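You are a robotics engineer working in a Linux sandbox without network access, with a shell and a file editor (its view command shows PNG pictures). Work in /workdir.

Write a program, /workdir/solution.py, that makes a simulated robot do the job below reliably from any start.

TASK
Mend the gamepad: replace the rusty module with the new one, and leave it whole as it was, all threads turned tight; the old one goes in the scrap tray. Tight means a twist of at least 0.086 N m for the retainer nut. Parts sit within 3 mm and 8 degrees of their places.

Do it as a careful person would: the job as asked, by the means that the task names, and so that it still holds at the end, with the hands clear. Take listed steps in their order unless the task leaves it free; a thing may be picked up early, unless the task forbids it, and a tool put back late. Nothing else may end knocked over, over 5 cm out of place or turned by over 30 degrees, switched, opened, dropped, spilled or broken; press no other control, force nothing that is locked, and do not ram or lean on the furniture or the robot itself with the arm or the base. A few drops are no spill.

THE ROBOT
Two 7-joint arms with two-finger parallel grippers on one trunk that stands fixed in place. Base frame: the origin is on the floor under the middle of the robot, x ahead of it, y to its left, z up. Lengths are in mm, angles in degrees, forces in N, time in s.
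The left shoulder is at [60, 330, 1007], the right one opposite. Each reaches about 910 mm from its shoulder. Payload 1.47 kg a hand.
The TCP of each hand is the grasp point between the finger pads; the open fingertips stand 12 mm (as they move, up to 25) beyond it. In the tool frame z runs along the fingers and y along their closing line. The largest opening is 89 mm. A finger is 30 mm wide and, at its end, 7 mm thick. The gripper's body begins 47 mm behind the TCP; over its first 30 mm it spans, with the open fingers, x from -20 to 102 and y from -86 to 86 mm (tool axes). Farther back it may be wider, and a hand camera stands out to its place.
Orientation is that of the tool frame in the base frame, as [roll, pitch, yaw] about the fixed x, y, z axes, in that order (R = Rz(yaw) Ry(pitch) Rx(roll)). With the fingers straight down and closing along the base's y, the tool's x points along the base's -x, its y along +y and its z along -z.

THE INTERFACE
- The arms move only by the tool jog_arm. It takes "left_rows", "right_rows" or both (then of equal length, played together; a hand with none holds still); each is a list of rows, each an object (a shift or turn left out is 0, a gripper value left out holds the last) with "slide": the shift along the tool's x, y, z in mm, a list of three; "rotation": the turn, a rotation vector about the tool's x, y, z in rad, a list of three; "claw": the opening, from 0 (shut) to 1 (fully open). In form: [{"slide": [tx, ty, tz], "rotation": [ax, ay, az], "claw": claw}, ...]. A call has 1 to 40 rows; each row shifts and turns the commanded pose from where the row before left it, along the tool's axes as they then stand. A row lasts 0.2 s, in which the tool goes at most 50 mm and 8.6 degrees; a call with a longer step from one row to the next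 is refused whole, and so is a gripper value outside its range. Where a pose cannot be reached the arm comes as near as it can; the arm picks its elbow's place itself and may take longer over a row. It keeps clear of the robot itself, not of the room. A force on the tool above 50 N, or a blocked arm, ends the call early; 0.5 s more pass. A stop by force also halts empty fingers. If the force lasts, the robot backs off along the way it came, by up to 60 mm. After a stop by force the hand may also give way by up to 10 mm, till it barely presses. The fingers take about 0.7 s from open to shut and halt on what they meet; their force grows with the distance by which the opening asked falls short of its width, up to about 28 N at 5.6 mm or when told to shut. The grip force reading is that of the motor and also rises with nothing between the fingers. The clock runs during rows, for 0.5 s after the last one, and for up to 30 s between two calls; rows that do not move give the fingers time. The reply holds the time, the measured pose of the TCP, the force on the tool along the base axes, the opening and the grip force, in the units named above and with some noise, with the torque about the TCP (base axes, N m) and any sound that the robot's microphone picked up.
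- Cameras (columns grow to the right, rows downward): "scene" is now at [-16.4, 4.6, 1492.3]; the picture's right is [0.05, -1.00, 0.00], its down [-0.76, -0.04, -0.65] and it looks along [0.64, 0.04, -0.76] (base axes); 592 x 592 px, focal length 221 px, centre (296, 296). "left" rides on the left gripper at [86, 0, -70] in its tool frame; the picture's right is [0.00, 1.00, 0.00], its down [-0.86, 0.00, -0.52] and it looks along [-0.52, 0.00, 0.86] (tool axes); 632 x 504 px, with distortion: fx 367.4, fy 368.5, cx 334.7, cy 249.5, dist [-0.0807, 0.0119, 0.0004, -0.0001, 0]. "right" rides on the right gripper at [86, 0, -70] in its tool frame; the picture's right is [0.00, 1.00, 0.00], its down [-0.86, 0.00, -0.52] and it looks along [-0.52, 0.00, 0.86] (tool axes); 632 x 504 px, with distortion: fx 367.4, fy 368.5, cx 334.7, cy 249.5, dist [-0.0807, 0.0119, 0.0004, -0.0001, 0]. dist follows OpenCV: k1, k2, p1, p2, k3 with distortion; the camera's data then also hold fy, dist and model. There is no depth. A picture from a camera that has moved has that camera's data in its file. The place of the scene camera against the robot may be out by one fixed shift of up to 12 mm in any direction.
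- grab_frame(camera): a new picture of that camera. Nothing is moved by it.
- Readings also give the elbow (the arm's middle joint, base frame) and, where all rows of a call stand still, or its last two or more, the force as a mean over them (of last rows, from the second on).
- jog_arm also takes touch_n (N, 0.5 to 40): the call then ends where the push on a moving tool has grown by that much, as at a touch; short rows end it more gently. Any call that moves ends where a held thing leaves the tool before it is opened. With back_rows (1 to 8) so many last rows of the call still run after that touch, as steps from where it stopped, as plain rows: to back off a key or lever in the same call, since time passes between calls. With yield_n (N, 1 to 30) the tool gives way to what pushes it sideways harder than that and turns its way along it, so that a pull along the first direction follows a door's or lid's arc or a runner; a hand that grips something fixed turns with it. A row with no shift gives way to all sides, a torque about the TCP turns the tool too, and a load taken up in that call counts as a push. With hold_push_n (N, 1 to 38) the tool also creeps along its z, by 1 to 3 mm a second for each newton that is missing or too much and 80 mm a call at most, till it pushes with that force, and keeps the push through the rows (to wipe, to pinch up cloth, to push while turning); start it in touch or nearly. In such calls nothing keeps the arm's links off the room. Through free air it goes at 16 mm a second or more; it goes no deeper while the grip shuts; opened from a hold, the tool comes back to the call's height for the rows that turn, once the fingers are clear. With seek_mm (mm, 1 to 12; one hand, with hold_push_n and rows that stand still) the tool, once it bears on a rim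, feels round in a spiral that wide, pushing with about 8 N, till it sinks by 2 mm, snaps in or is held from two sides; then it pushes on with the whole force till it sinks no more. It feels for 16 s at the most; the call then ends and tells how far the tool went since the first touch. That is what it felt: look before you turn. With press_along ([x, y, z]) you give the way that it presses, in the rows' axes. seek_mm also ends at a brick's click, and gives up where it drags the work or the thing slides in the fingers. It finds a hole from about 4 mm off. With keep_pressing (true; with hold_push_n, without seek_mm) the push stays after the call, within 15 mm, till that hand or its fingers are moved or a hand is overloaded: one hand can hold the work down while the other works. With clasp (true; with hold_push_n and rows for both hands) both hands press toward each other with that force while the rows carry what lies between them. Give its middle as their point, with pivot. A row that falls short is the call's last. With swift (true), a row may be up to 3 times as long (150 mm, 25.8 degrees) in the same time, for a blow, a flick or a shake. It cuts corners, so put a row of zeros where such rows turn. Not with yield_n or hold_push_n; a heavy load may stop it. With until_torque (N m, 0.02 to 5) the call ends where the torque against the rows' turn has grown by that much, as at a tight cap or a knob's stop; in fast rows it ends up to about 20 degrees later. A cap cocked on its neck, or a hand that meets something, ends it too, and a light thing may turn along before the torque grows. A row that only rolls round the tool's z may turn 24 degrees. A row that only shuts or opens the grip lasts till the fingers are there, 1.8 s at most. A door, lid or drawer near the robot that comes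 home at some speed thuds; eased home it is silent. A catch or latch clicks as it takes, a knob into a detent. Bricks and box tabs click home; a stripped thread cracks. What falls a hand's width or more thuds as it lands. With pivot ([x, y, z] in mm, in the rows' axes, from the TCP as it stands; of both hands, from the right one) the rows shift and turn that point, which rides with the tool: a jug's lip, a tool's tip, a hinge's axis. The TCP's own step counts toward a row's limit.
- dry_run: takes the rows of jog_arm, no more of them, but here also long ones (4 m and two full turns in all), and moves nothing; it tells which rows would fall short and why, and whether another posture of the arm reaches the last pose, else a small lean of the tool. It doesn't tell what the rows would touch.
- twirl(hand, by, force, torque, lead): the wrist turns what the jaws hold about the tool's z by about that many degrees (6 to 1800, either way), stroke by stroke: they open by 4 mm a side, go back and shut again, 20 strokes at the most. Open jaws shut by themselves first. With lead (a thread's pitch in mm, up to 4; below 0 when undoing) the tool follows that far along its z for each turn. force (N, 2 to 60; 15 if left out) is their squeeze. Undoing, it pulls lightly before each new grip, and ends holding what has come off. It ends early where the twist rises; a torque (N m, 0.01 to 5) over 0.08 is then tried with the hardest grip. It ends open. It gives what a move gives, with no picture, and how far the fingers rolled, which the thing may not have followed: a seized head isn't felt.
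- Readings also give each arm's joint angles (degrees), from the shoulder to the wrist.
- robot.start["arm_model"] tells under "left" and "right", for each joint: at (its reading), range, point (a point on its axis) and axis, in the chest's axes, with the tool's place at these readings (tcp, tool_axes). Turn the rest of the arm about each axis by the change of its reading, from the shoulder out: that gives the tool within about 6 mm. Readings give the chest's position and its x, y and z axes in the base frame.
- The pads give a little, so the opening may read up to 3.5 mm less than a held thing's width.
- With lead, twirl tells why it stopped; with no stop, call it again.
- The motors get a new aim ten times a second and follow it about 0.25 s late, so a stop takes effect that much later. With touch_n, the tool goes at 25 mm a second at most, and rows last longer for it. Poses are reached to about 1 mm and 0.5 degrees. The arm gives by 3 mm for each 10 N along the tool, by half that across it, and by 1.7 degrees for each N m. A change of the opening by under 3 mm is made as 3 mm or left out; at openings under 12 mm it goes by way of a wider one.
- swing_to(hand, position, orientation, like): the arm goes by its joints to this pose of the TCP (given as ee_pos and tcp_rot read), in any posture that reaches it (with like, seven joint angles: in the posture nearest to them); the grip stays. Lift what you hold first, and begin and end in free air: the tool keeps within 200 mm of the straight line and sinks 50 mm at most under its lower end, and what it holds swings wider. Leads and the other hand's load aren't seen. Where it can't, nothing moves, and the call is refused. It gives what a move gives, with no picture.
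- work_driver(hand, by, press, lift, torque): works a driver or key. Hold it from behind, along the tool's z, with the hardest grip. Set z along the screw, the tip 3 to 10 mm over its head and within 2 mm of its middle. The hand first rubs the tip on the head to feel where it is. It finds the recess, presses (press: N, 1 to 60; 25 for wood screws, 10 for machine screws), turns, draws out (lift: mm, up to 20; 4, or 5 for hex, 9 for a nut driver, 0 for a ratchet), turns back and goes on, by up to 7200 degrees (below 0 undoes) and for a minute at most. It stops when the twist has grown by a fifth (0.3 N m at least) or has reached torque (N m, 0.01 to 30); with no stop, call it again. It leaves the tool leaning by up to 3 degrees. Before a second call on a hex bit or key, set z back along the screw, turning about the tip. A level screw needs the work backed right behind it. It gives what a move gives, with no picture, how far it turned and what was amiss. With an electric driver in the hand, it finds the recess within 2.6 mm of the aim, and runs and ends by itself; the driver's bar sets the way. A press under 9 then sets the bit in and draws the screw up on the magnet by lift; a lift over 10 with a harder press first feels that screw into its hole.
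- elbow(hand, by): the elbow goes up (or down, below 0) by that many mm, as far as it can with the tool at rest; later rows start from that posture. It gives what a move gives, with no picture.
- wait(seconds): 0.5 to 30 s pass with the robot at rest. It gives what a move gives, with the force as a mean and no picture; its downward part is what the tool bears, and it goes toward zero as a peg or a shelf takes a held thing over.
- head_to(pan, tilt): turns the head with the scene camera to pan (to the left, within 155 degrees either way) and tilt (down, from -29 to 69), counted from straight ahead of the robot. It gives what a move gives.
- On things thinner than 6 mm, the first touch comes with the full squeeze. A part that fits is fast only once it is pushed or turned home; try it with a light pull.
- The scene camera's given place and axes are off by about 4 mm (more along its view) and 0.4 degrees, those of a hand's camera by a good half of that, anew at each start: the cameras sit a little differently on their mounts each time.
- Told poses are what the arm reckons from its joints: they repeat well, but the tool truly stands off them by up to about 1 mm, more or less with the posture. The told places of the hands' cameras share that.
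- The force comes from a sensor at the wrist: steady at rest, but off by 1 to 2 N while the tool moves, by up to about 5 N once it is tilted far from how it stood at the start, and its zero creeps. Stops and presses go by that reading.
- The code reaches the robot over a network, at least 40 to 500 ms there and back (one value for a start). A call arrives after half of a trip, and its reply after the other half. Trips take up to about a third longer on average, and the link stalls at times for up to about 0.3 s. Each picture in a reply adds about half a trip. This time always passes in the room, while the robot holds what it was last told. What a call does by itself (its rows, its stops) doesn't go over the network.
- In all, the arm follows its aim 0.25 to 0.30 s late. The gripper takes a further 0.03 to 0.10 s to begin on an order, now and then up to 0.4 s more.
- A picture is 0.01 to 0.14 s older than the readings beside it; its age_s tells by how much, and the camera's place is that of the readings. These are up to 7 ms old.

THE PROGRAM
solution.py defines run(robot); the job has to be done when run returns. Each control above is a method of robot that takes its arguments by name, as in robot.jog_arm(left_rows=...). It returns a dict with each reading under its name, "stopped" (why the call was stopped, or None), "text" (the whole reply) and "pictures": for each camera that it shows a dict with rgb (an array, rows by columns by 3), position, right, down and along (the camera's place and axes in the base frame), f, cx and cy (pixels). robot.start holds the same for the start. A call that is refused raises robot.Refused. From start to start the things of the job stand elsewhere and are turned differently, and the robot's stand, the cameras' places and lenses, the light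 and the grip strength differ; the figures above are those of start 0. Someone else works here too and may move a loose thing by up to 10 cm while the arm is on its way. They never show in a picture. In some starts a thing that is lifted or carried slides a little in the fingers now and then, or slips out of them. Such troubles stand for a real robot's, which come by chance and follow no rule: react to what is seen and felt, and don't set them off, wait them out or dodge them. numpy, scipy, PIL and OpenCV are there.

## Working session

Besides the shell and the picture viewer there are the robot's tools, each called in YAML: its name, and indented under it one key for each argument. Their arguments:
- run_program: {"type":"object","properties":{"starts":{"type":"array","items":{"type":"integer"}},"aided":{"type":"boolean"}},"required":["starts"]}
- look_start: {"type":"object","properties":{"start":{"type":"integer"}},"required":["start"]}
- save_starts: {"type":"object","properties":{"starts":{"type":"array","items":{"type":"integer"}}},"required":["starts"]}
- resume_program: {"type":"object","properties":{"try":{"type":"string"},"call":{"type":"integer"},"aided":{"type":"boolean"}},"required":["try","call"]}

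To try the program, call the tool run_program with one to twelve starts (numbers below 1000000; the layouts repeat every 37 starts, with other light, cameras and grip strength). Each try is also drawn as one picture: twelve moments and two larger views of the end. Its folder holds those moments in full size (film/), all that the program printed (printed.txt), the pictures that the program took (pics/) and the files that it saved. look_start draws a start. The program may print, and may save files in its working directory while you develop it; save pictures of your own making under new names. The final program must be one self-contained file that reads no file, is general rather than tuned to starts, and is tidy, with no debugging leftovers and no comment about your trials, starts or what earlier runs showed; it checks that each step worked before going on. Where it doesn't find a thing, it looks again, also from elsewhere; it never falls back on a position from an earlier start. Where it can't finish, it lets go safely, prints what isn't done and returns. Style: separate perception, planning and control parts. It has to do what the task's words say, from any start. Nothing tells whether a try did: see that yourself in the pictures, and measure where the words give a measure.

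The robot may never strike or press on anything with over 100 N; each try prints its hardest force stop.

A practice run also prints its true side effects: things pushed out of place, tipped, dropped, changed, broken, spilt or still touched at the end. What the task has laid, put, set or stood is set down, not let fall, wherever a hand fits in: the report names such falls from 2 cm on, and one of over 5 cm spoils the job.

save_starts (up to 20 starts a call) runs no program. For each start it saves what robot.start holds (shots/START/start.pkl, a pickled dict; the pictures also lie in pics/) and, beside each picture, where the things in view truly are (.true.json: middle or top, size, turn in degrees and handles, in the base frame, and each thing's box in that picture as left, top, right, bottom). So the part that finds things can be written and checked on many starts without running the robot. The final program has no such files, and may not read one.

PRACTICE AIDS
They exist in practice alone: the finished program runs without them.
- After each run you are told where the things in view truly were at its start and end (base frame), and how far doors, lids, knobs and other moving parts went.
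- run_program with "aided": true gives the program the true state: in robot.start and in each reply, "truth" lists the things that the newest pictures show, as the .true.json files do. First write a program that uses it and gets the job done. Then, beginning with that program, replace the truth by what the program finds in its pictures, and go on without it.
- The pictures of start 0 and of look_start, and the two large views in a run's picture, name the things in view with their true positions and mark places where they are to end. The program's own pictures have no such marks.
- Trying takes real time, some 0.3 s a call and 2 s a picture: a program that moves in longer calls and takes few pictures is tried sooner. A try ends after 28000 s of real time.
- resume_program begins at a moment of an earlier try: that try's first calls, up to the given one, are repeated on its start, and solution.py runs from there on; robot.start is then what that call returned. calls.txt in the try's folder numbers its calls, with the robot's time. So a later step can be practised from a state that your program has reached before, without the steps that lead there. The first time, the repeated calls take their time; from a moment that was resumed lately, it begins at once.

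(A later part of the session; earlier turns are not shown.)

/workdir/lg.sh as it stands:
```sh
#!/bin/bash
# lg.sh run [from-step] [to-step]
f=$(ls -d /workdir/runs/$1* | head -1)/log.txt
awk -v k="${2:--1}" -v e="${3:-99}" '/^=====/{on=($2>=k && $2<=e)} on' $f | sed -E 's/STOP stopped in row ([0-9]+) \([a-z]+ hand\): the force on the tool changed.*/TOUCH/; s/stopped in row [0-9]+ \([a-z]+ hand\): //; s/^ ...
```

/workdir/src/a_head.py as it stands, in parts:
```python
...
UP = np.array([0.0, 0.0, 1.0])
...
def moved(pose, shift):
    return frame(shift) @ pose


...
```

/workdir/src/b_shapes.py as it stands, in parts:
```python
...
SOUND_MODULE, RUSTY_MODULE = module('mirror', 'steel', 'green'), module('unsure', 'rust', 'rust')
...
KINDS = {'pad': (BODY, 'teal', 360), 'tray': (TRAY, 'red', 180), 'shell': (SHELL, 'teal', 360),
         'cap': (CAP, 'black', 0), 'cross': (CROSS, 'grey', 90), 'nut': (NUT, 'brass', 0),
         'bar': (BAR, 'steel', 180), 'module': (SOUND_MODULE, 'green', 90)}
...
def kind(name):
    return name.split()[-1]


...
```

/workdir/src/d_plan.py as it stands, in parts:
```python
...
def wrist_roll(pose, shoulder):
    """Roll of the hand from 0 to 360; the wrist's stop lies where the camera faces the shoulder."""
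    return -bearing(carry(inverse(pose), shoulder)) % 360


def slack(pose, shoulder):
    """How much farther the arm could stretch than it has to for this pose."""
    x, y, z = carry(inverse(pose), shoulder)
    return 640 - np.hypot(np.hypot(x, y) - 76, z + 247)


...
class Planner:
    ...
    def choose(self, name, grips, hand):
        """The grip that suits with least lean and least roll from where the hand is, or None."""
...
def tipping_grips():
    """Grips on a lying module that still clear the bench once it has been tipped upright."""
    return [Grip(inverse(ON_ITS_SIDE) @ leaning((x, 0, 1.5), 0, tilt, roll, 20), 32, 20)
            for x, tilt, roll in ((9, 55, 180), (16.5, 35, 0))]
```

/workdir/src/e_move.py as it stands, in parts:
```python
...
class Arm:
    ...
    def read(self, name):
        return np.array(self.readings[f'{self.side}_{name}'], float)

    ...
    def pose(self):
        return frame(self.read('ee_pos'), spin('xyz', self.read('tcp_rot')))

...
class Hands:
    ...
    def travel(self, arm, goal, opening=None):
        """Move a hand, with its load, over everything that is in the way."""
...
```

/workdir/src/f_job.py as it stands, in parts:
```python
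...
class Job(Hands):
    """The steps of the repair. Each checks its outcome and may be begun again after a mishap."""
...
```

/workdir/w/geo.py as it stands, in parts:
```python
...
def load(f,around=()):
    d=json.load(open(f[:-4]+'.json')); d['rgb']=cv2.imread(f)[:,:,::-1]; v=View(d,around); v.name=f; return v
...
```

```bash
cd /workdir && ./lg.sh 034_start2 4 4 | grep -v -e 'travel>go' | head -60; echo; ./lg.sh 034_start7 4 4 | grep -v 'travel>go' | head -32
```

```text
===== 4 take off the left cap call 53
    see pad [ 617.8 -218.9  739.6] -110.2 share 0.88 [ 0.8 -0.6  0. ]
58 bear_down>go L [595.7 -210.8 811.6] F [-3.8 -0.1 3.4] Mz 0.22 w 0.0  
59 bear_down>lower L [595.7 -210.8 803.3] F [-3.8 -0.1 4.4] Mz 0.23 w 0.0 TOUCH
60 strain>shift L [595.6 -210.6 802.6] F [-5.2 2.0 10.5] Mz 0.22 w 0.0  
61 strain>shift L [595.5 -210.6 802.3] F [-4.7 1.6 15.9] Mz 0.22 w 0.0  
62 strain>shift L [595.4 -210.6 801.8] F [-4.3 2.5 20.8] Mz 0.19 w 0.0  
63 strain>shift L [595.2 -210.7 801.1] F [-5.5 3.8 27.1] Mz 0.2 w 0.0  
64 strain>shift L [595.0 -210.6 800.8] F [-4.6 3.1 31.4] Mz 0.2 w 0.0  
65 strain>shift L [594.9 -210.6 800.6] F [-2.4 1.2 33.3] Mz 0.16 w 0.0  
66 strain>shift L [594.9 -210.6 800.5] F [-2.0 1.4 34.9] Mz 0.14 w 0.0  
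67 strain>shift L [594.7 -210.5 802.0] F [-4.6 0.9 6.2] Mz 0.25 w 0.0 STOP the arm was blocked (hand on something o stops so far: 1 
    see pad [ 617.9 -218.6  739.6] -110.3 share 0.81 [0.1 0.3 0. ]
70 take>lower R [636.3 -193.8 817.6] F [-0.4 0.6 0.0] Mz 0.01 w 28.9  stops so far: 1 
71 take>grip R [636.4 -193.8 817.9] F [0.3 0.6 0.0] Mz -0.01 w 18.7  stops so far: 1 
      TRUE load left cap off(tool) [-0.  -0.4 -0.9] tilt 1 yaw -112.0 at [637.0 -194.0 798.0]
      TRUE moved direction cross [663.0 -178.0 791.0] -> [664.0 -178.0 795.0] -112.0 tilt 1
72 strain>shift R [636.9 -194.5 820.8] F [0.7 -0.5 -8.1] Mz 0.02 w 18.7  stops so far: 1 
      TRUE moved direction cross [664.0 -178.0 795.0] -> [664.0 -179.0 800.0] -112.0 tilt 3
73 strain>shift R [637.1 -194.7 824.2] F [0.2 -1.0 -10.1] Mz 0.02 w 18.7  stops so far: 1 
MISHAP the left cap did not come loose
      TRUE moved gamepad body [619.0 -219.0 771.0] -> [618.0 -218.0 766.0] -111.0 tilt 0
      TRUE moved top shell [619.0 -219.0 775.0] -> [618.0 -218.0 770.0] -111.0 tilt 0
      TRUE moved direction cross [664.0 -179.0 800.0] -> [664.0 -177.0 792.0] -111.0 tilt 0
75 relax>shift R [637.6 -193.3 818.2] F [2.1 1.8 -1.3] Mz 0.02 w 18.7  stops so far: 1 
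      TRUE new place thumb cap [616.0 -249.0 795.0] -111.0 tilt 0
76 recover>grip R [636.5 -193.8 817.8] F [-0.2 0.6 -0.2] Mz 0.01 w 28.5  stops so far: 1 
77 recover>shift R [636.5 -193.8 867.8] F [0.0 0.6 -0.4] Mz 0.0 w 28.5  stops so far: 1 
78 relax>shift L [607.2 -216.1 837.9] F [-4.2 0.0 3.6] Mz 0.22 w 0.0  stops so far: 1 
79 let_pad_go>shift L [605.6 -216.2 855.3] F [-6.3 0.6 2.4] Mz 0.23 w 0.0  stops so far: 1 
    see pad [ 619.3 -218.4  739.6] -109.7 share 0.86 [1.4 0.3 0. ]
86 bear_down>go L [596.8 -210.4 810.9] F [-4.0 -0.1 3.5] Mz 0.23 w 0.0  stops so far: 1 
87 bear_down>lower L [596.8 -209.9 803.3] F [-4.0 -0.1 4.4] Mz 0.23 w 0.0 TOUCH
88 strain>shift L [596.6 -210.0 802.8] F [-3.7 0.9 9.9] Mz 0.22 w 0.0  stops so far: 1 
89 strain>shift L [596.5 -210.0 802.3] F [-5.0 2.8 15.5] Mz 0.22 w 0.0  stops so far: 1 
90 strain>shift L [596.5 -210.0 801.7] F [-4.2 2.8 21.0] Mz 0.19 w 0.0  stops so far: 1 
91 strain>shift L [596.3 -209.9 801.3] F [-4.5 4.6 27.1] Mz 0.17 w 0.0  stops so far: 1 
92 strain>shift L [596.3 -210.0 801.0] F [-4.5 3.3 31.4] Mz 0.2 w 0.0  stops so far: 1 
93 strain>shift L [596.2 -209.9 800.8] F [-2.2 1.1 33.1] Mz 0.2 w 0.0  stops so far: 1 
94 strain>shift L [596.2 -209.9 800.6] F [-1.8 1.5 35.2] Mz 0.15 w 0.0  stops so far: 1 
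95 strain>shift L [595.8 -209.6 802.1] F [-5.0 0.9 6.5] Mz 0.21 w 0.0 STOP the arm was blocked (hand on something o stops so far: 2 
    see pad [ 619.2 -218.5  739.6] -109.7 share 0.85 [-0.  -0.1  0. ]
98 take>lower R [637.9 -193.8 816.9] F [-0.1 0.6 -0.1] Mz 0.01 w 28.5  stops so far: 2 
99 take>grip R [637.8 -193.4 817.1] F [0.0 1.4 -0.1] Mz 0.0 w 18.7  stops so far: 2 
      TRUE load left cap off(tool) [ 0.2  0.1 -0.6] tilt 1 yaw -112.0 at [638.0 -194.0 797.0]
100 strain>shift R [637.5 -194.0 819.3] F [0.6 -0.2 -8.6] Mz 0.03 w 18.7  stops so far: 2 
      TRUE moved direction cross [664.0 -178.0 794.0] -> [665.0 -177.0 799.0] -111.0 tilt 3
101 strain>shift R [638.2 -193.7 823.2] F [0.9 -1.3 -10.2] Mz 0.02 w 18.7  stops so far: 2 
MISHAP the left cap did not come loose
      TRUE moved gamepad body [620.0 -218.0 771.0] -> [619.0 -218.0 766.0] -111.0 tilt 0
      TRUE moved top shell [620.0 -218.0 775.0] -> [619.0 -218.0 770.0] -111.0 tilt 0
      TRUE moved direction cross [665.0 -177.0 799.0] -> [665.0 -176.0 792.0] -111.0 tilt 0
103 relax>shift R [638.6 -192.6 817.4] F [2.5 1.8 -2.3] Mz 0.02 w 18.7  stops so far: 2 
      TRUE new place thumb cap [617.0 -249.0 795.0] -111.0 tilt 0
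104 recover>grip R [637.5 -193.2 816.8] F [-0.1 0.6 -0.2] Mz 0.01 w 28.5  stops so far: 2 
105 recover>shift R [637.4 -192.9 866.9] F [-0.1 0.8 -0.3] Mz 0.0 w 28.5  stops so far: 2 
106 relax>shift L [607.3 -215.8 837.9] F [-4.0 0.2 3.7] Mz 0.2 w 0.0  stops so far: 2 
107 let_pad_go>shift L [606.4 -215.6 854.7] F [-5.5 0.2 2.9] Mz 0.24 w 0.0  stops so far: 2 
    see pad [ 620.5 -218.2  739.6] -109.2 share 0.83 [1.2 0.3 0. ]
114 bear_down>go L [598.2 -210.2 811.0] F [-4.1 0.4 3.3] Mz 0.18 w 0.0  stops so far: 2 

===== 4 take off the left cap call 43
    see pad [ 677.7 -182.7  739.1] -103.2 share 0.86 [ 0.4 -0.1  0. ]
48 bear_down>go L [654.3 -177.0 811.3] F [1.0 -0.2 -1.4] Mz 0.01 w 0.0  
49 bear_down>lower L [655.0 -177.9 803.5] F [1.2 -0.4 0.0] Mz 0.02 w 0.0 TOUCH
50 strain>shift L [655.8 -178.5 802.8] F [-2.2 2.6 6.0] Mz 0.05 w 0.0  
51 strain>shift L [655.5 -178.4 802.1] F [-2.2 2.1 10.5] Mz 0.0 w 0.0  
52 strain>shift L [655.4 -178.4 801.6] F [-4.1 4.1 16.6] Mz 0.03 w 0.0  
53 strain>shift L [655.3 -178.3 801.2] F [-4.9 4.0 21.2] Mz 0.06 w 0.0  
54 strain>shift L [655.1 -178.3 800.8] F [-1.9 2.1 25.6] Mz 0.0 w 0.0  
55 strain>shift L [655.2 -178.2 800.5] F [-3.6 3.0 31.5] Mz -0.01 w 0.0  
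56 strain>shift L [655.3 -178.5 802.1] F [-1.0 1.3 2.4] Mz 0.0 w 0.0 STOP the arm was blocked (hand on something o stops so far: 1 
    see pad [ 677.4 -183.   739.1] -103.2 share 0.85 [-0.2 -0.3  0. ]
59 take>lower R [692.9 -156.6 816.4] F [0.7 0.3 0.5] Mz 0.01 w 28.7  stops so far: 1 
60 take>grip R [692.7 -156.2 816.8] F [0.3 1.1 0.3] Mz 0.01 w 18.8  stops so far: 1 
      TRUE load left cap off(tool) [ 1.7 -0.4 -1. ] tilt 1 yaw -104.0 at [695.0 -155.0 797.0]
61 strain>shift R [693.5 -156.7 819.1] F [0.9 -0.4 -6.8] Mz 0.02 w 18.8  stops so far: 1 
      TRUE moved direction cross [719.0 -135.0 794.0] -> [720.0 -135.0 800.0] -104.0 tilt 3
62 strain>shift R [694.0 -156.6 823.2] F [1.1 -1.5 -9.7] Mz 0.02 w 18.8  stops so far: 1 
MISHAP the left cap did not come loose
      TRUE moved gamepad body [681.0 -181.0 771.0] -> [679.0 -181.0 766.0] -103.0 tilt 0
      TRUE moved top shell [680.0 -181.0 775.0] -> [679.0 -181.0 770.0] -103.0 tilt 0
      TRUE moved direction cross [720.0 -135.0 800.0] -> [719.0 -134.0 791.0] -103.0 tilt 0
64 relax>shift R [693.3 -155.2 816.8] F [2.4 2.3 -1.6] Mz 0.02 w 18.8  stops so far: 1 
      TRUE new place thumb cap [681.0 -212.0 795.0] -103.0 tilt 0
65 recover>grip R [693.1 -156.4 817.1] F [0.9 0.1 0.5] Mz 0.01 w 28.4  stops so far: 1 
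66 recover>shift R [692.9 -156.2 866.5] F [0.7 0.3 0.3] Mz 0.01 w 28.4  stops so far: 1 
67 relax>shift L [661.6 -184.6 839.2] F [1.2 -0.4 -1.7] Mz 0.02 w 0.0  stops so far: 1 
68 let_pad_go>shift L [661.2 -184.6 857.0] F [1.1 -0.5 -1.3] Mz 0.04 w 0.0  stops so far: 1 
    see pad [ 678.6 -182.4  739.1] -102.7 share 0.86 [1.2 0.6 0. ]
75 bear_down>go L [656.1 -177.2 810.8] F [1.0 -0.4 -1.3] Mz 0.03 w 0.0  stops so far: 1 
76 bear_down>lower L [655.8 -177.4 803.5] F [1.3 -0.5 -0.4] Mz 0.05 w 0.0 TOUCH
77 strain>shift L [655.8 -177.5 803.0] F [-2.2 2.8 6.0] Mz 0.06 w 0.0  stops so far: 1 
```

```bash
cd /workdir && grep -n -B3 -A6 "hold_push_n" runs/026_start0/solution.py | head -50; grep -h "blocked" runs/034_start7/log.txt | head -1 | cut -c1-400; grep -h "blocked" runs/034_start7/calls.txt runs/034_start7/printed.txt | head -2; grep -h "bear_down>press" runs/02[56]*/log.txt | cut -c1-200; ./lg.sh 034_start3 4 8 | grep -v -e 'travel>go' -e 'TRUE moved' -e unscrew | cut -c1-130 | head -120
```

```text
1013-
1014-    def press(self, force, rows=6, **options):
1015-        along = self.pose[:3, :3].T @ self.pushing_way
1016:        self.play([{}] * rows, hold_push_n=force, press_along=along.tolist(), **options)
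1017-
1018-    def pull(self, limit):
1019-        """Pull upwards, harder and harder, till what the hand holds comes loose."""
1020-        start = self.height
1021-        for step in (6, 4, 3, 3, 3, 3, 3, 3):
1022-            self.shift(step * UP + self.force * (0.3, 0.3, 0), 4.0)
56 bear_down>press>strain>shift L t 125.5 [655.3, -178.5, 802.1] F [-1.0, 1.3, 2.4] Mz 0.0 w 0.0 STOP stopped in row 2 (left hand): the arm was blocked (hand on something o stops so far: 1 
60 take_off>pull_off>bear_down>press L t 115.9 [604.6, -62.6, 801.5] F [0.3, -1.1, 32.1] Mz -0.07 w 0.0  
61 take_off>pull_off>bear_down>press L t 117.7 [603.9, -62.5, 801.7] F [0.8, -1.4, 31.7] Mz 0.01 w 0.0  
105 take_off>pull_off>bear_down>press L t 203.2 [628.8, -25.0, 811.1] F [13.7, -13.2, 29.3] Mz 0.32 w 0.0  
195 scrap_module>pull_off>bear_down>press L t 386.6 [593.0, 6.0, 773.9] F [3.1, 0.6, 36.5] Mz 0.03 w 0.0  
===== 4 take off the left cap call 44
    see pad [508.5  56.  739.6] -60.3 share 0.83 [-0.5 -0.2  0. ]
49 bear_down>go L [488.5 44.4 811.4] F [-0.6 0.0 -0.3] Mz 0.01 w 0.0  
50 bear_down>lower L [487.6 44.6 803.2] F [-0.7 0.4 0.6] Mz -0.02 w 0.0 TOUCH
51 strain>shift L [487.5 44.4 802.4] F [-4.3 3.2 11.3] Mz 0.0 w 0.0  
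52 strain>shift L [487.3 44.4 801.9] F [-5.7 4.8 21.0] Mz -0.03 w 0.0  
53 strain>shift L [487.1 44.4 801.4] F [-4.2 3.2 30.8] Mz 0.0 w 0.0  
54 strain>shift L [487.3 44.4 801.0] F [-3.8 3.1 36.0] Mz -0.01 w 0.0  
55 strain>shift L [487.2 44.5 800.9] F [-1.7 1.9 37.0] Mz -0.01 w 0.0  
    see pad [508.5  56.  739.6] -60.3 share 0.85 [-0.  -0.1  0. ]
58 take>lower R [501.2 86.3 817.3] F [0.0 0.1 0.0] Mz 0.0 w 28.8  
59 take>grip R [501.5 86.0 817.4] F [2.1 0.6 -0.3] Mz -0.01 w 18.7  
      TRUE load left cap off(tool) [-0.5  0.4 -0.8] tilt 0 yaw -59.0 at [502.0 86.0 795.0]
60 strain>shift R [501.6 86.0 817.4] F [4.0 4.3 -10.1] Mz -0.03 w 18.7  
      TRUE load left cap off(tool) [-1.1  0.5 -0.4] tilt 4 yaw -60.0 at [504.0 88.0 805.0]
61 strain>shift R [503.6 88.7 827.8] F [0.1 0.3 -0.1] Mz -0.01 w 18.7  heard: pop 
62 pull_off>lift_off R [501.1 85.4 867.1] F [0.0 0.3 -0.2] Mz -0.01 w 18.7  
64 set_down>lower R [579.4 -99.9 771.5] F [-0.2 0.2 -0.2] Mz 0.0 w 18.7 TOUCH
      TRUE new place thumb cap [533.0 35.0 795.0] -59.0 tilt 0
65 let_load_go>grip R [579.4 -99.9 771.6] F [-0.2 0.0 -0.3] Mz 0.0 w 30.5  
66 set_down>go R [579.9 -99.8 821.7] F [0.4 0.5 -0.4] Mz 0.0 w 30.5  
===== 5 take off the right cap call 66
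    see pad [509.6  56.  739.6] -59.9 share 0.65 [1.2 0.1 0. ]
69 take>lower R [532.7 34.4 817.3] F [0.1 0.4 -0.1] Mz 0.0 w 30.5  
70 take>grip R [532.5 34.4 817.3] F [-0.2 0.3 -0.2] Mz 0.02 w 18.7  
      TRUE load right cap off(tool) [ 0.4  0.1 -0.3] tilt 1 yaw -59.0 at [533.0 33.0 797.0]
71 strain>shift R [532.6 33.4 819.8] F [1.4 -0.6 -9.3] Mz 0.0 w 18.7  
72 strain>shift R [533.0 33.9 823.2] F [1.8 -1.4 -12.0] Mz 0.02 w 18.7  
MISHAP the right cap did not come loose
74 relax>shift R [533.7 34.5 817.5] F [0.2 -3.6 9.2] Mz -0.01 w 18.7  
      TRUE new place thumb cap [534.0 35.0 795.0] -59.0 tilt 0
75 recover>grip R [533.8 34.8 817.7] F [-0.1 0.1 -0.3] Mz 0.0 w 28.3  
76 recover>shift R [531.0 33.5 858.1] F [-0.2 0.1 -0.3] Mz 0.0 w 28.3  
77 relax>shift L [494.2 39.5 823.8] F [-0.6 0.2 -0.1] Mz -0.03 w 0.0  
78 let_pad_go>shift L [494.3 38.9 841.6] F [-0.4 0.5 -0.7] Mz -0.03 w 0.0  
    see pad [511.3  56.2 739.6] -59.7 share 0.69 [1.7 0.2 0. ]
85 bear_down>go L [491.2 44.6 811.3] F [-0.4 0.2 -0.3] Mz 0.0 w 0.0  
86 bear_down>lower L [491.0 44.7 803.3] F [-0.5 0.1 0.6] Mz 0.02 w 0.0 TOUCH
87 strain>shift L [490.5 44.6 802.3] F [-2.6 3.1 11.4] Mz 0.0 w 0.0  
88 strain>shift L [490.4 44.6 801.3] F [-5.9 4.3 21.4] Mz 0.12 w 0.0  
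89 strain>shift L [490.3 44.6 800.9] F [-4.2 3.7 29.6] Mz 0.1 w 0.0  
90 strain>shift L [490.2 44.5 800.5] F [-4.5 3.9 36.4] Mz 0.06 w 0.0  
    see pad [511.3  56.3 739.6] -59.7 share 0.76 [-0.  0.  0.]
93 take>lower R [533.7 34.7 817.8] F [-0.2 0.3 0.2] Mz 0.0 w 28.3  
94 take>grip R [534.5 34.8 818.8] F [-2.4 -1.6 3.8] Mz 0.0 w 18.7  
      TRUE load right cap off(tool) [-0.2 -0.1 -0.7] tilt 0 yaw -59.0 at [534.0 35.0 795.0]
95 strain>shift R [534.4 34.7 818.9] F [4.0 3.4 -7.2] Mz 0.0 w 18.7  
96 strain>shift R [535.2 35.5 827.9] F [0.0 0.5 0.0] Mz 0.0 w 18.7  heard: pop 
97 pull_off>lift_off R [534.2 34.7 868.9] F [0.2 0.3 -0.4] Mz 0.0 w 18.7  
99 set_down>lower R [628.4 -135.2 772.4] F [-0.2 0.4 -0.4] Mz -0.01 w 18.7 TOUCH
      TRUE new place thumb cap [628.0 -136.0 748.0] -59.0 tilt 0
100 let_load_go>grip R [628.3 -135.6 771.5] F [0.0 0.2 0.0] Mz 0.0 w 30.5  
101 set_down>go R [628.2 -136.3 823.2] F [0.0 0.4 -0.2] Mz -0.01 w 30.5  
===== 6 take off the cross call 101
    see pad [509.5  56.4 739.6] -60.0 share 0.72 [-1.8  0.2  0. ]
104 take>lower R [506.3 118.8 814.1] F [0.0 0.2 0.0] Mz -0.01 w 30.5  
106 take>grip R [506.6 118.0 813.1] F [0.3 0.1 0.0] Mz 0.03 w 22.1  
      TRUE load cross off(tool) [-0.6 -0.2 -1.3] tilt 0 yaw -59.0 at [506.0 117.0 796.0]
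107 strain>shift R [506.4 117.5 817.0] F [-0.7 -0.5 -0.9] Mz 0.01 w 22.1  heard: pop 
108 pull_off>lift_off R [506.7 118.4 865.2] F [0.1 0.2 -0.4] Mz -0.01 w 22.1  
110 set_down>lower R [676.6 -159.2 766.2] F [0.1 0.1 0.1] Mz 0.0 w 22.1 TOUCH
111 let_load_go>grip R [676.6 -159.3 766.1] F [0.0 0.2 -0.1] Mz -0.01 w 31.9  
112 set_down>go R [676.4 -159.7 817.0] F [0.0 0.0 -0.4] Mz 0.0 w 31.9  
===== 7 take off the shell call 112
113 relax>shift L [496.0 38.5 824.4] F [-0.6 0.4 -0.4] Mz -0.04 w 0.0  
114 let_pad_go>shift L [495.5 39.3 842.5] F [-0.7 0.3 -0.7] Mz -0.04 w 0.0  
    see pad [510.1  56.5 739.6] -59.8 share 0.84 [0.6 0.  0. ]
      TRUE new place module [534.0 35.0 774.0] -59.0 tilt 0
119 bear_down>go L [490.1 89.1 819.8] F [-1.1 0.8 -0.6] Mz 0.0 w 0.0  
120 bear_down>lower L [490.8 88.1 813.0] F [0.1 0.7 0.2] Mz -0.03 w 0.0 TOUCH
121 strain>shift L [491.6 88.3 812.4] F [-2.9 1.2 11.0] Mz 0.05 w 0.0  
122 strain>shift L [491.6 88.2 812.1] F [-5.3 3.8 21.1] Mz 0.09 w 0.0  
123 strain>shift L [491.4 88.3 811.9] F [-7.4 4.1 31.8] Mz 0.09 w 0.0  
124 strain>shift L [491.2 88.3 811.5] F [-3.1 2.7 35.3] Mz 0.04 w 0.0  
125 strain>shift L [491.1 88.3 811.4] F [-2.3 2.0 37.9] Mz 0.06 w 0.0  
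    see pad [510.2  56.5 739.6] -59.8 share 0.79 [0.1 0.  0. ]
128 take>lower R [527.3 64.1 785.3] F [0.3 0.6 -1.1] Mz 0.03 w 72.0  
129 take>grip R [527.1 64.0 786.2] F [-2.2 -1.3 0.8] Mz 0.01 w 58.1  
      TRUE load shell off(tool) [-0.7 -0.6 -0. ] tilt 0 yaw -59.0 at [511.0 56.0 770.0]
130 strain>shift R [527.0 63.9 786.2] F [4.3 4.4 -11.2] Mz 0.06 w 58.1  
131 strain>shift R [527.4 64.4 792.8] F [0.0 -1.4 -9.1] Mz 0.05 w 58.1  heard: pop 
132 relax>shift L [493.1 89.4 815.1] F [1.1 1.6 3.5] Mz 0.07 w 0.0  
133 let_pad_go>shift L [491.5 88.8 830.8] F [-0.5 0.5 -0.6] Mz 0.0 w 0.0  
134 pull_off>shift L [382.3 103.3 831.3] F [-0.4 0.4 -0.6] Mz 0.03 w 0.0  
135 pull_off>lift_off R [527.1 63.9 836.8] F [0.6 0.4 -1.2] Mz 0.04 w 58.1  
137 set_down>lower R [728.6 -80.5 772.1] F [0.7 -0.5 0.8] Mz 0.01 w 58.1 TOUCH
138 let_load_go>grip R [728.5 -80.5 772.0] F [0.6 -0.7 0.2] Mz 0.01 w 72.0  
139 set_down>go R [728.9 -80.7 823.2] F [0.5 -0.5 0.0] Mz -0.01 w 72.0  
    see pad [511.1  56.  739.6] -60.1 share 0.78 [ 0.9 -0.5  0. ]
144 take>lower R [519.1 60.5 800.0] F [0.2 0.0 -0.1] Mz 0.0 w 24.5  
145 take>grip R [519.1 60.6 800.2] F [-0.2 0.0 0.2] Mz 0.0 w 16.8  
      TRUE load nut off(tool) [ 1.4  0.2 -0.7] tilt 0 yaw -162.0 at [518.0 61.0 781.0]
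      TRUE load nut off(tool) [1.  1.5 0.5] tilt 0 yaw -162.0 at [518.0 60.0 777.0]
      TRUE load nut off(tool) [-0.7 -0.3 -1. ] tilt 0 yaw 108.0 at [519.0 60.0 782.0]
      TRUE load nut off(tool) [0.3 0.  0.5] tilt 0 yaw 108.0 at [519.0 60.0 778.0]
      TRUE load nut off(tool) [ 0.6 -0.3 -2.9] tilt 0 yaw 18.0 at [518.0 60.0 783.0]
      TRUE new place module [548.0 61.0 778.0] 2.0 tilt 0
      TRUE new place module [549.0 60.0 774.0] 1.0 tilt 0
      TRUE new place module [493.0 76.0 779.0] 148.0 tilt 0
      TRUE load nut off(tool) [ 0.5  0.4 -1.3] tilt 0 yaw -72.0 at [519.0 60.0 779.0]
      TRUE new place module [494.0 76.0 774.0] 147.0 tilt 0
      TRUE load nut off(tool) [ 0.8 -0.6 -2.6] tilt 0 yaw -162.0 at [518.0 60.0 783.0]
      TRUE load nut off(tool) [ 1.2  1.1 -1.4] tilt 0 yaw -162.0 at [518.0 60.0 779.0]
      TRUE load nut off(tool) [ 0.4 -0.1 -3.3] tilt 0 yaw 107.0 at [519.0 60.0 784.0]
      TRUE new place module [489.0 61.0 778.0] 178.0 tilt 0
      TRUE load nut off(tool) [ 1.3 -0.4 -1.7] tilt 0 yaw 107.0 at [520.0 60.0 780.0]
      TRUE new place module [490.0 61.0 774.0] 177.0 tilt 0
      TRUE load nut off(tool) [-0.3  0.3 -2.8] tilt 0 yaw 17.0 at [519.0 60.0 783.0]
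      TRUE load nut off(tool) [ 1.7 -0.2 -2.8] tilt 0 yaw -73.0 at [517.0 61.0 784.0]
      TRUE load nut off(tool) [ 0.5 -0.1 -4. ] tilt 0 yaw -163.0 at [518.0 61.0 786.0]
      TRUE new place module [488.0 54.0 774.0] -168.0 tilt 0
165 set_down>lower R [460.5 44.1 782.8] F [0.8 0.0 0.3] Mz -0.01 w 15.6 TOUCH
MISHAP the nut did not come to rest on the bench
167 relax>shift R [460.6 44.3 782.3] F [-0.7 -3.0 4.6] Mz -0.02 w 15.6 STOP the force on the tool passed its limit  stops so far: 
168 recover>shift R [460.3 44.5 831.4] F [0.4 0.0 -0.2] Mz 0.0 w 15.6  stops so far: 1 the hardest at 56 N 
170 set_down>lower R [460.2 44.1 782.9] F [0.6 -0.2 0.9] Mz 0.0 w 15.6 TOUCH
MISHAP the nut did not come to rest on the bench
172 relax>shift R [460.2 44.1 782.9] F [0.7 -0.2 0.7] Mz 0.0 w 15.6  stops so far: 1 the hardest at 56 N 
173 recover>shift R [460.1 44.6 833.1] F [0.6 0.1 -0.2] Mz 0.0 w 15.6  stops so far: 1 the hardest at 56 N 
175 set_down>lower R [460.9 44.6 782.9] F [0.6 -0.3 0.4] Mz 0.0 w 15.6 TOUCH
```

```bash
cd /workdir && ./lg.sh 034_start3 8 8 | grep -e unscrew -e 'TRUE moved gamepad' -e 'new place' | cut -c1-130 | head -44; grep -n -A12 "def bear_down" runs/026_start0/solution.py; grep -n -A6 "def pushing_way" runs/026_start0/solution.py;  ./lg.sh 034_start5 3 3 | head -12
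```

```text
===== 8 unscrew the nut call 139
      TRUE moved gamepad body [512.0 56.0 766.0] -> [510.0 56.0 770.0] -59.0 tilt 0
146 persist>unscrew R [519.6 60.7 803.9] F [0.2 0.1 -3.0] Mz -0.01 w 15.6  
147 persist>unscrew R [519.5 61.0 801.1] F [0.2 0.2 -0.2] Mz 0.0 w 24.0  
      TRUE moved gamepad body [510.0 56.0 766.0] -> [511.0 55.0 770.0] -58.0 tilt 0
148 persist>unscrew R [518.4 60.3 804.6] F [0.3 0.3 -2.9] Mz 0.0 w 15.6  
149 persist>unscrew R [519.1 60.3 802.1] F [0.4 0.0 -0.2] Mz 0.0 w 24.0  
      TRUE moved gamepad body [511.0 55.0 766.0] -> [519.0 51.0 770.0] 2.0 tilt 0
      TRUE new place module [548.0 61.0 778.0] 2.0 tilt 0
150 persist>unscrew R [518.7 60.3 803.7] F [0.5 0.1 -2.9] Mz 0.0 w 15.6  
      TRUE new place module [549.0 60.0 774.0] 1.0 tilt 0
151 persist>unscrew R [518.7 60.9 800.8] F [0.4 0.0 -0.5] Mz 0.01 w 24.0  
      TRUE moved gamepad body [519.0 51.0 766.0] -> [524.0 68.0 771.0] 148.0 tilt 0
      TRUE new place module [493.0 76.0 779.0] 148.0 tilt 0
152 persist>unscrew R [519.1 60.4 804.6] F [0.5 -0.1 -3.0] Mz 0.0 w 15.6  
      TRUE moved gamepad body [524.0 68.0 771.0] -> [524.0 67.0 766.0] 147.0 tilt 0
      TRUE new place module [494.0 76.0 774.0] 147.0 tilt 0
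153 persist>unscrew R [519.3 60.6 801.3] F [0.5 0.0 -0.5] Mz -0.01 w 24.0  
154 persist>unscrew R [519.1 60.6 804.0] F [0.3 0.2 -2.8] Mz -0.01 w 15.6  
155 persist>unscrew R [519.3 61.3 801.2] F [0.4 0.0 -0.1] Mz 0.0 w 24.0  
      TRUE moved gamepad body [523.0 68.0 766.0] -> [519.0 69.0 770.0] 178.0 tilt 0
      TRUE new place module [489.0 61.0 778.0] 178.0 tilt 0
156 persist>unscrew R [519.5 60.1 804.3] F [0.3 -0.1 -2.8] Mz 0.0 w 15.6  
      TRUE moved gamepad body [519.0 69.0 770.0] -> [520.0 69.0 766.0] 177.0 tilt 0
      TRUE new place module [490.0 61.0 774.0] 177.0 tilt 0
157 persist>unscrew R [519.6 61.5 801.9] F [0.3 -0.2 -0.2] Mz -0.01 w 24.0  
158 persist>unscrew R [518.9 59.8 803.8] F [0.5 -0.1 -2.7] Mz -0.01 w 15.6  
159 persist>unscrew R [518.8 59.0 800.5] F [0.7 0.0 0.0] Mz 0.0 w 24.0  
      TRUE moved gamepad body [519.0 68.0 766.0] -> [517.0 70.0 769.0] -177.0 tilt 0
160 persist>unscrew R [518.9 61.0 804.8] F [0.5 -0.1 -3.1] Mz 0.0 w 15.6  
      TRUE moved gamepad body [517.0 70.0 769.0] -> [519.0 68.0 766.0] -178.0 tilt 0
161 persist>unscrew R [519.5 60.6 801.6] F [0.3 0.0 -0.1] Mz 0.0 w 24.0  
      TRUE new place module [488.0 54.0 774.0] -168.0 tilt 0
162 persist>unscrew R [518.6 61.1 805.6] F [0.5 -0.1 -0.3] Mz -0.01 w 15.6  
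163 unscrew>lift_off R [518.1 60.5 855.6] F [0.3 0.0 -0.3] Mz 0.0 w 15.6  
1143:    def bear_down(self, hold):
1144-        goal = self.scene.pose('pad') @ hold
1145-        self.holder.go(moved(goal, 7 * UP))
1146-        self.holder.settle(moved(goal, 7 * UP))
1147-        if not self.holder.lower(goal, beyond=6, slow=7) or abs(self.holder.height - goal[2, 3]) > 4:
1148-            raise Trouble('the left hand did not find the pad')
1149-        self.holding = hold
1150-        self.holder.press(36, keep_pressing=True)
1151-
1152-    def let_pad_go(self):
1153-        if self.holding is not None:
1154-            self.holding = None
1155-            self.holder.shift(-max(self.holder.force[2], 0) / 1.8 * self.holder.pushing_way, 4.0)
967:    def pushing_way(self):
968-        """The way to aim so that the arm, which gives unevenly, pushes straight down."""
969-        return unit(0.38 * heading(bearing(self.shoulder - self.pose[:3, 3])) - UP)
970-
971-    def play(self, rows, **options):
972-        for first in range(0, len(rows), 40):
973-            self.readings.update(self.robot.jog_arm(**{f'{self.side}_rows': rows[first:first + 40]}, **options))
===== 3 stand the new module up call 32
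33 travel>go R [496.0 95.5 1014.8] F [-0.2 -0.1 0.0] Mz 0.02 w 31.6  right hand out of reach approached as far as the arm can: row 26 (row 26: the arm
MISHAP the right hand did not get to its goal: out of reach
35 relax>shift R [496.2 95.2 1015.1] F [-0.1 -0.3 0.0] Mz 0.02 w 31.6  
36 recover>grip R [496.2 95.2 1015.1] F [-0.1 -0.2 0.0] Mz 0.02 w 41.6  
37 recover>shift R [494.1 93.7 1024.2] F [-0.2 -0.2 -0.3] Mz 0.03 w 41.6  right hand out of reach approached as far as the arm can: row 2 (row 2: the 
38 travel>go R [491.7 96.5 1021.1] F [-0.4 0.0 -0.2] Mz 0.04 w 31.6  right hand out of reach approached as far as the arm can: row 1 (row 1: the arm i
MISHAP the right hand did not get to its goal: out of reach
40 relax>shift R [491.8 96.4 1021.1] F [-0.4 0.0 -0.3] Mz 0.04 w 32.0  
41 recover>grip R [491.8 96.4 1021.1] F [-0.4 0.1 -0.3] Mz 0.03 w 41.6  
42 recover>shift R [489.4 95.1 1029.7] F [-0.3 -0.1 -0.3] Mz 0.03 w 42.0  right hand out of reach approached as far as the arm can: row 2 (row 2: the 
43 travel>go R [489.4 95.6 1027.0] F [-0.4 -0.6 -0.3] Mz 0.05 w 32.0  right hand out of reach approached as far as the arm can: row 1 (row 1: the arm 
```

```bash
cd /workdir && grep -n "^33 \|^38 " runs/034_start5/log.txt | cut -c1-700; grep -n "^3[0-2] \|see new" runs/034_start5/log.txt | cut -c1-250; cat > w/ck.py <<'EOF'
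import sys,glob,pickle,numpy as np
src='\n\n'.join(open(f).read() for f in sorted(glob.glob('/workdir/src/?_*.py')))
import types
M=types.ModuleType('solution'); M.__dict__['LOG']=print; exec(compile(src,'src','exec'),M.__dict__)
globals().update({k:v for k,v in M.__dict__.items() if not k.startswith('__')})
class R: pass
def ck(run,k):
    st=pickle.load(open(glob.glob(f'/workdir/runs/{run}*')[0]+f'/ck{k}.pkl','rb'))
    r=R(); r.start=st['readings']; job=Job(r)
    job.scene.__dict__.update(st['scene']); job.planner.claims=st['claims']
    job.scene.fitted={n:RUSTY_MODULE if x else KINDS[kind(n)][0] for n,x in st['fitted']}
    job.__dict__.update(st['job']); return job
EOF
cat > w/r1.py <<'EOF'
from ck import *
job=ck('034_start5',3); w=job.worker
g=job.planner.choose('new module',tipping_grips(),w.pose)
goal=moved(job.scene.pose('new module')@g.pose,50*UP)
print(w.pose.round(2),goal.round(2),slack(goal,w.shoulder),wrist_roll(goal,w.shoulder),wrist_roll(w.pose,w.shoulder))
w.go=lambda *st,**k: [print(s[:3,3].round(),round(slack(s,w.shoulder))) for s in st]
job.travel(w,goal,32)
EOF
cd w && python3 r1.py
```

```text
44:33 pick>reach_for>travel>go R t 68.3 [496.0, 95.5, 1014.8] F [-0.2, -0.1, 0.0] Mz 0.02 w 31.6  right hand out of reach, approached as far as the arm can: row 26 (row 26: the arm is stretched; short by 3.0 mm and 2.0 degrees) q [52, 59, 19, 23, -45, 119, -50]
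50:38 pick>reach_for>travel>go R t 72.6 [491.7, 96.5, 1021.1] F [-0.4, 0.0, -0.2] Mz 0.04 w 31.6  right hand out of reach, approached as far as the arm can: row 1 (row 1: the arm is stretched; short by 5.0 mm and 3.0 degrees) q [54, 60, 17, 20, -45, 120, -53]
16:    see new module [501.3  84.5 750. ] 109.6 share 0.88 
40:30 persist>gauge>look PIC
41:31 persist>gauge>travel>go R t 61.1 [590.9, -114.2, 970.1] F [0.1, -0.4, 0.2] Mz 0.0 w 88.8  q [17, 20, 6, 91, -2, 69, 112]
42:32 persist>gauge>look PIC
[[ 3.000e-02 -1.000e+00 -0.000e+00  5.909e+02]
 [-1.000e+00 -3.000e-02  0.000e+00 -1.142e+02]
 [-0.000e+00  0.000e+00 -1.000e+00  9.701e+02]
 [ 0.000e+00  0.000e+00  0.000e+00  1.000e+00]] [[-2.7000e-01  9.4000e-01  1.9000e-01  4.9276e+02]
 [ 7.7000e-01  3.3000e-01 -5.4000e-01  1.0857e+02]
 [-5.7000e-01 -0.0000e+00 -8.2000e-01  8.2114e+02]
 [ 0.0000e+00  0.0000e+00  0.0000e+00  1.0000e+00]] 20.444875697796647 120.47937755640928 290.40539459333036
[ 591. -114. 1016.] 81
[ 493.  109. 1016.] -20
[493. 109. 821.] 20
```

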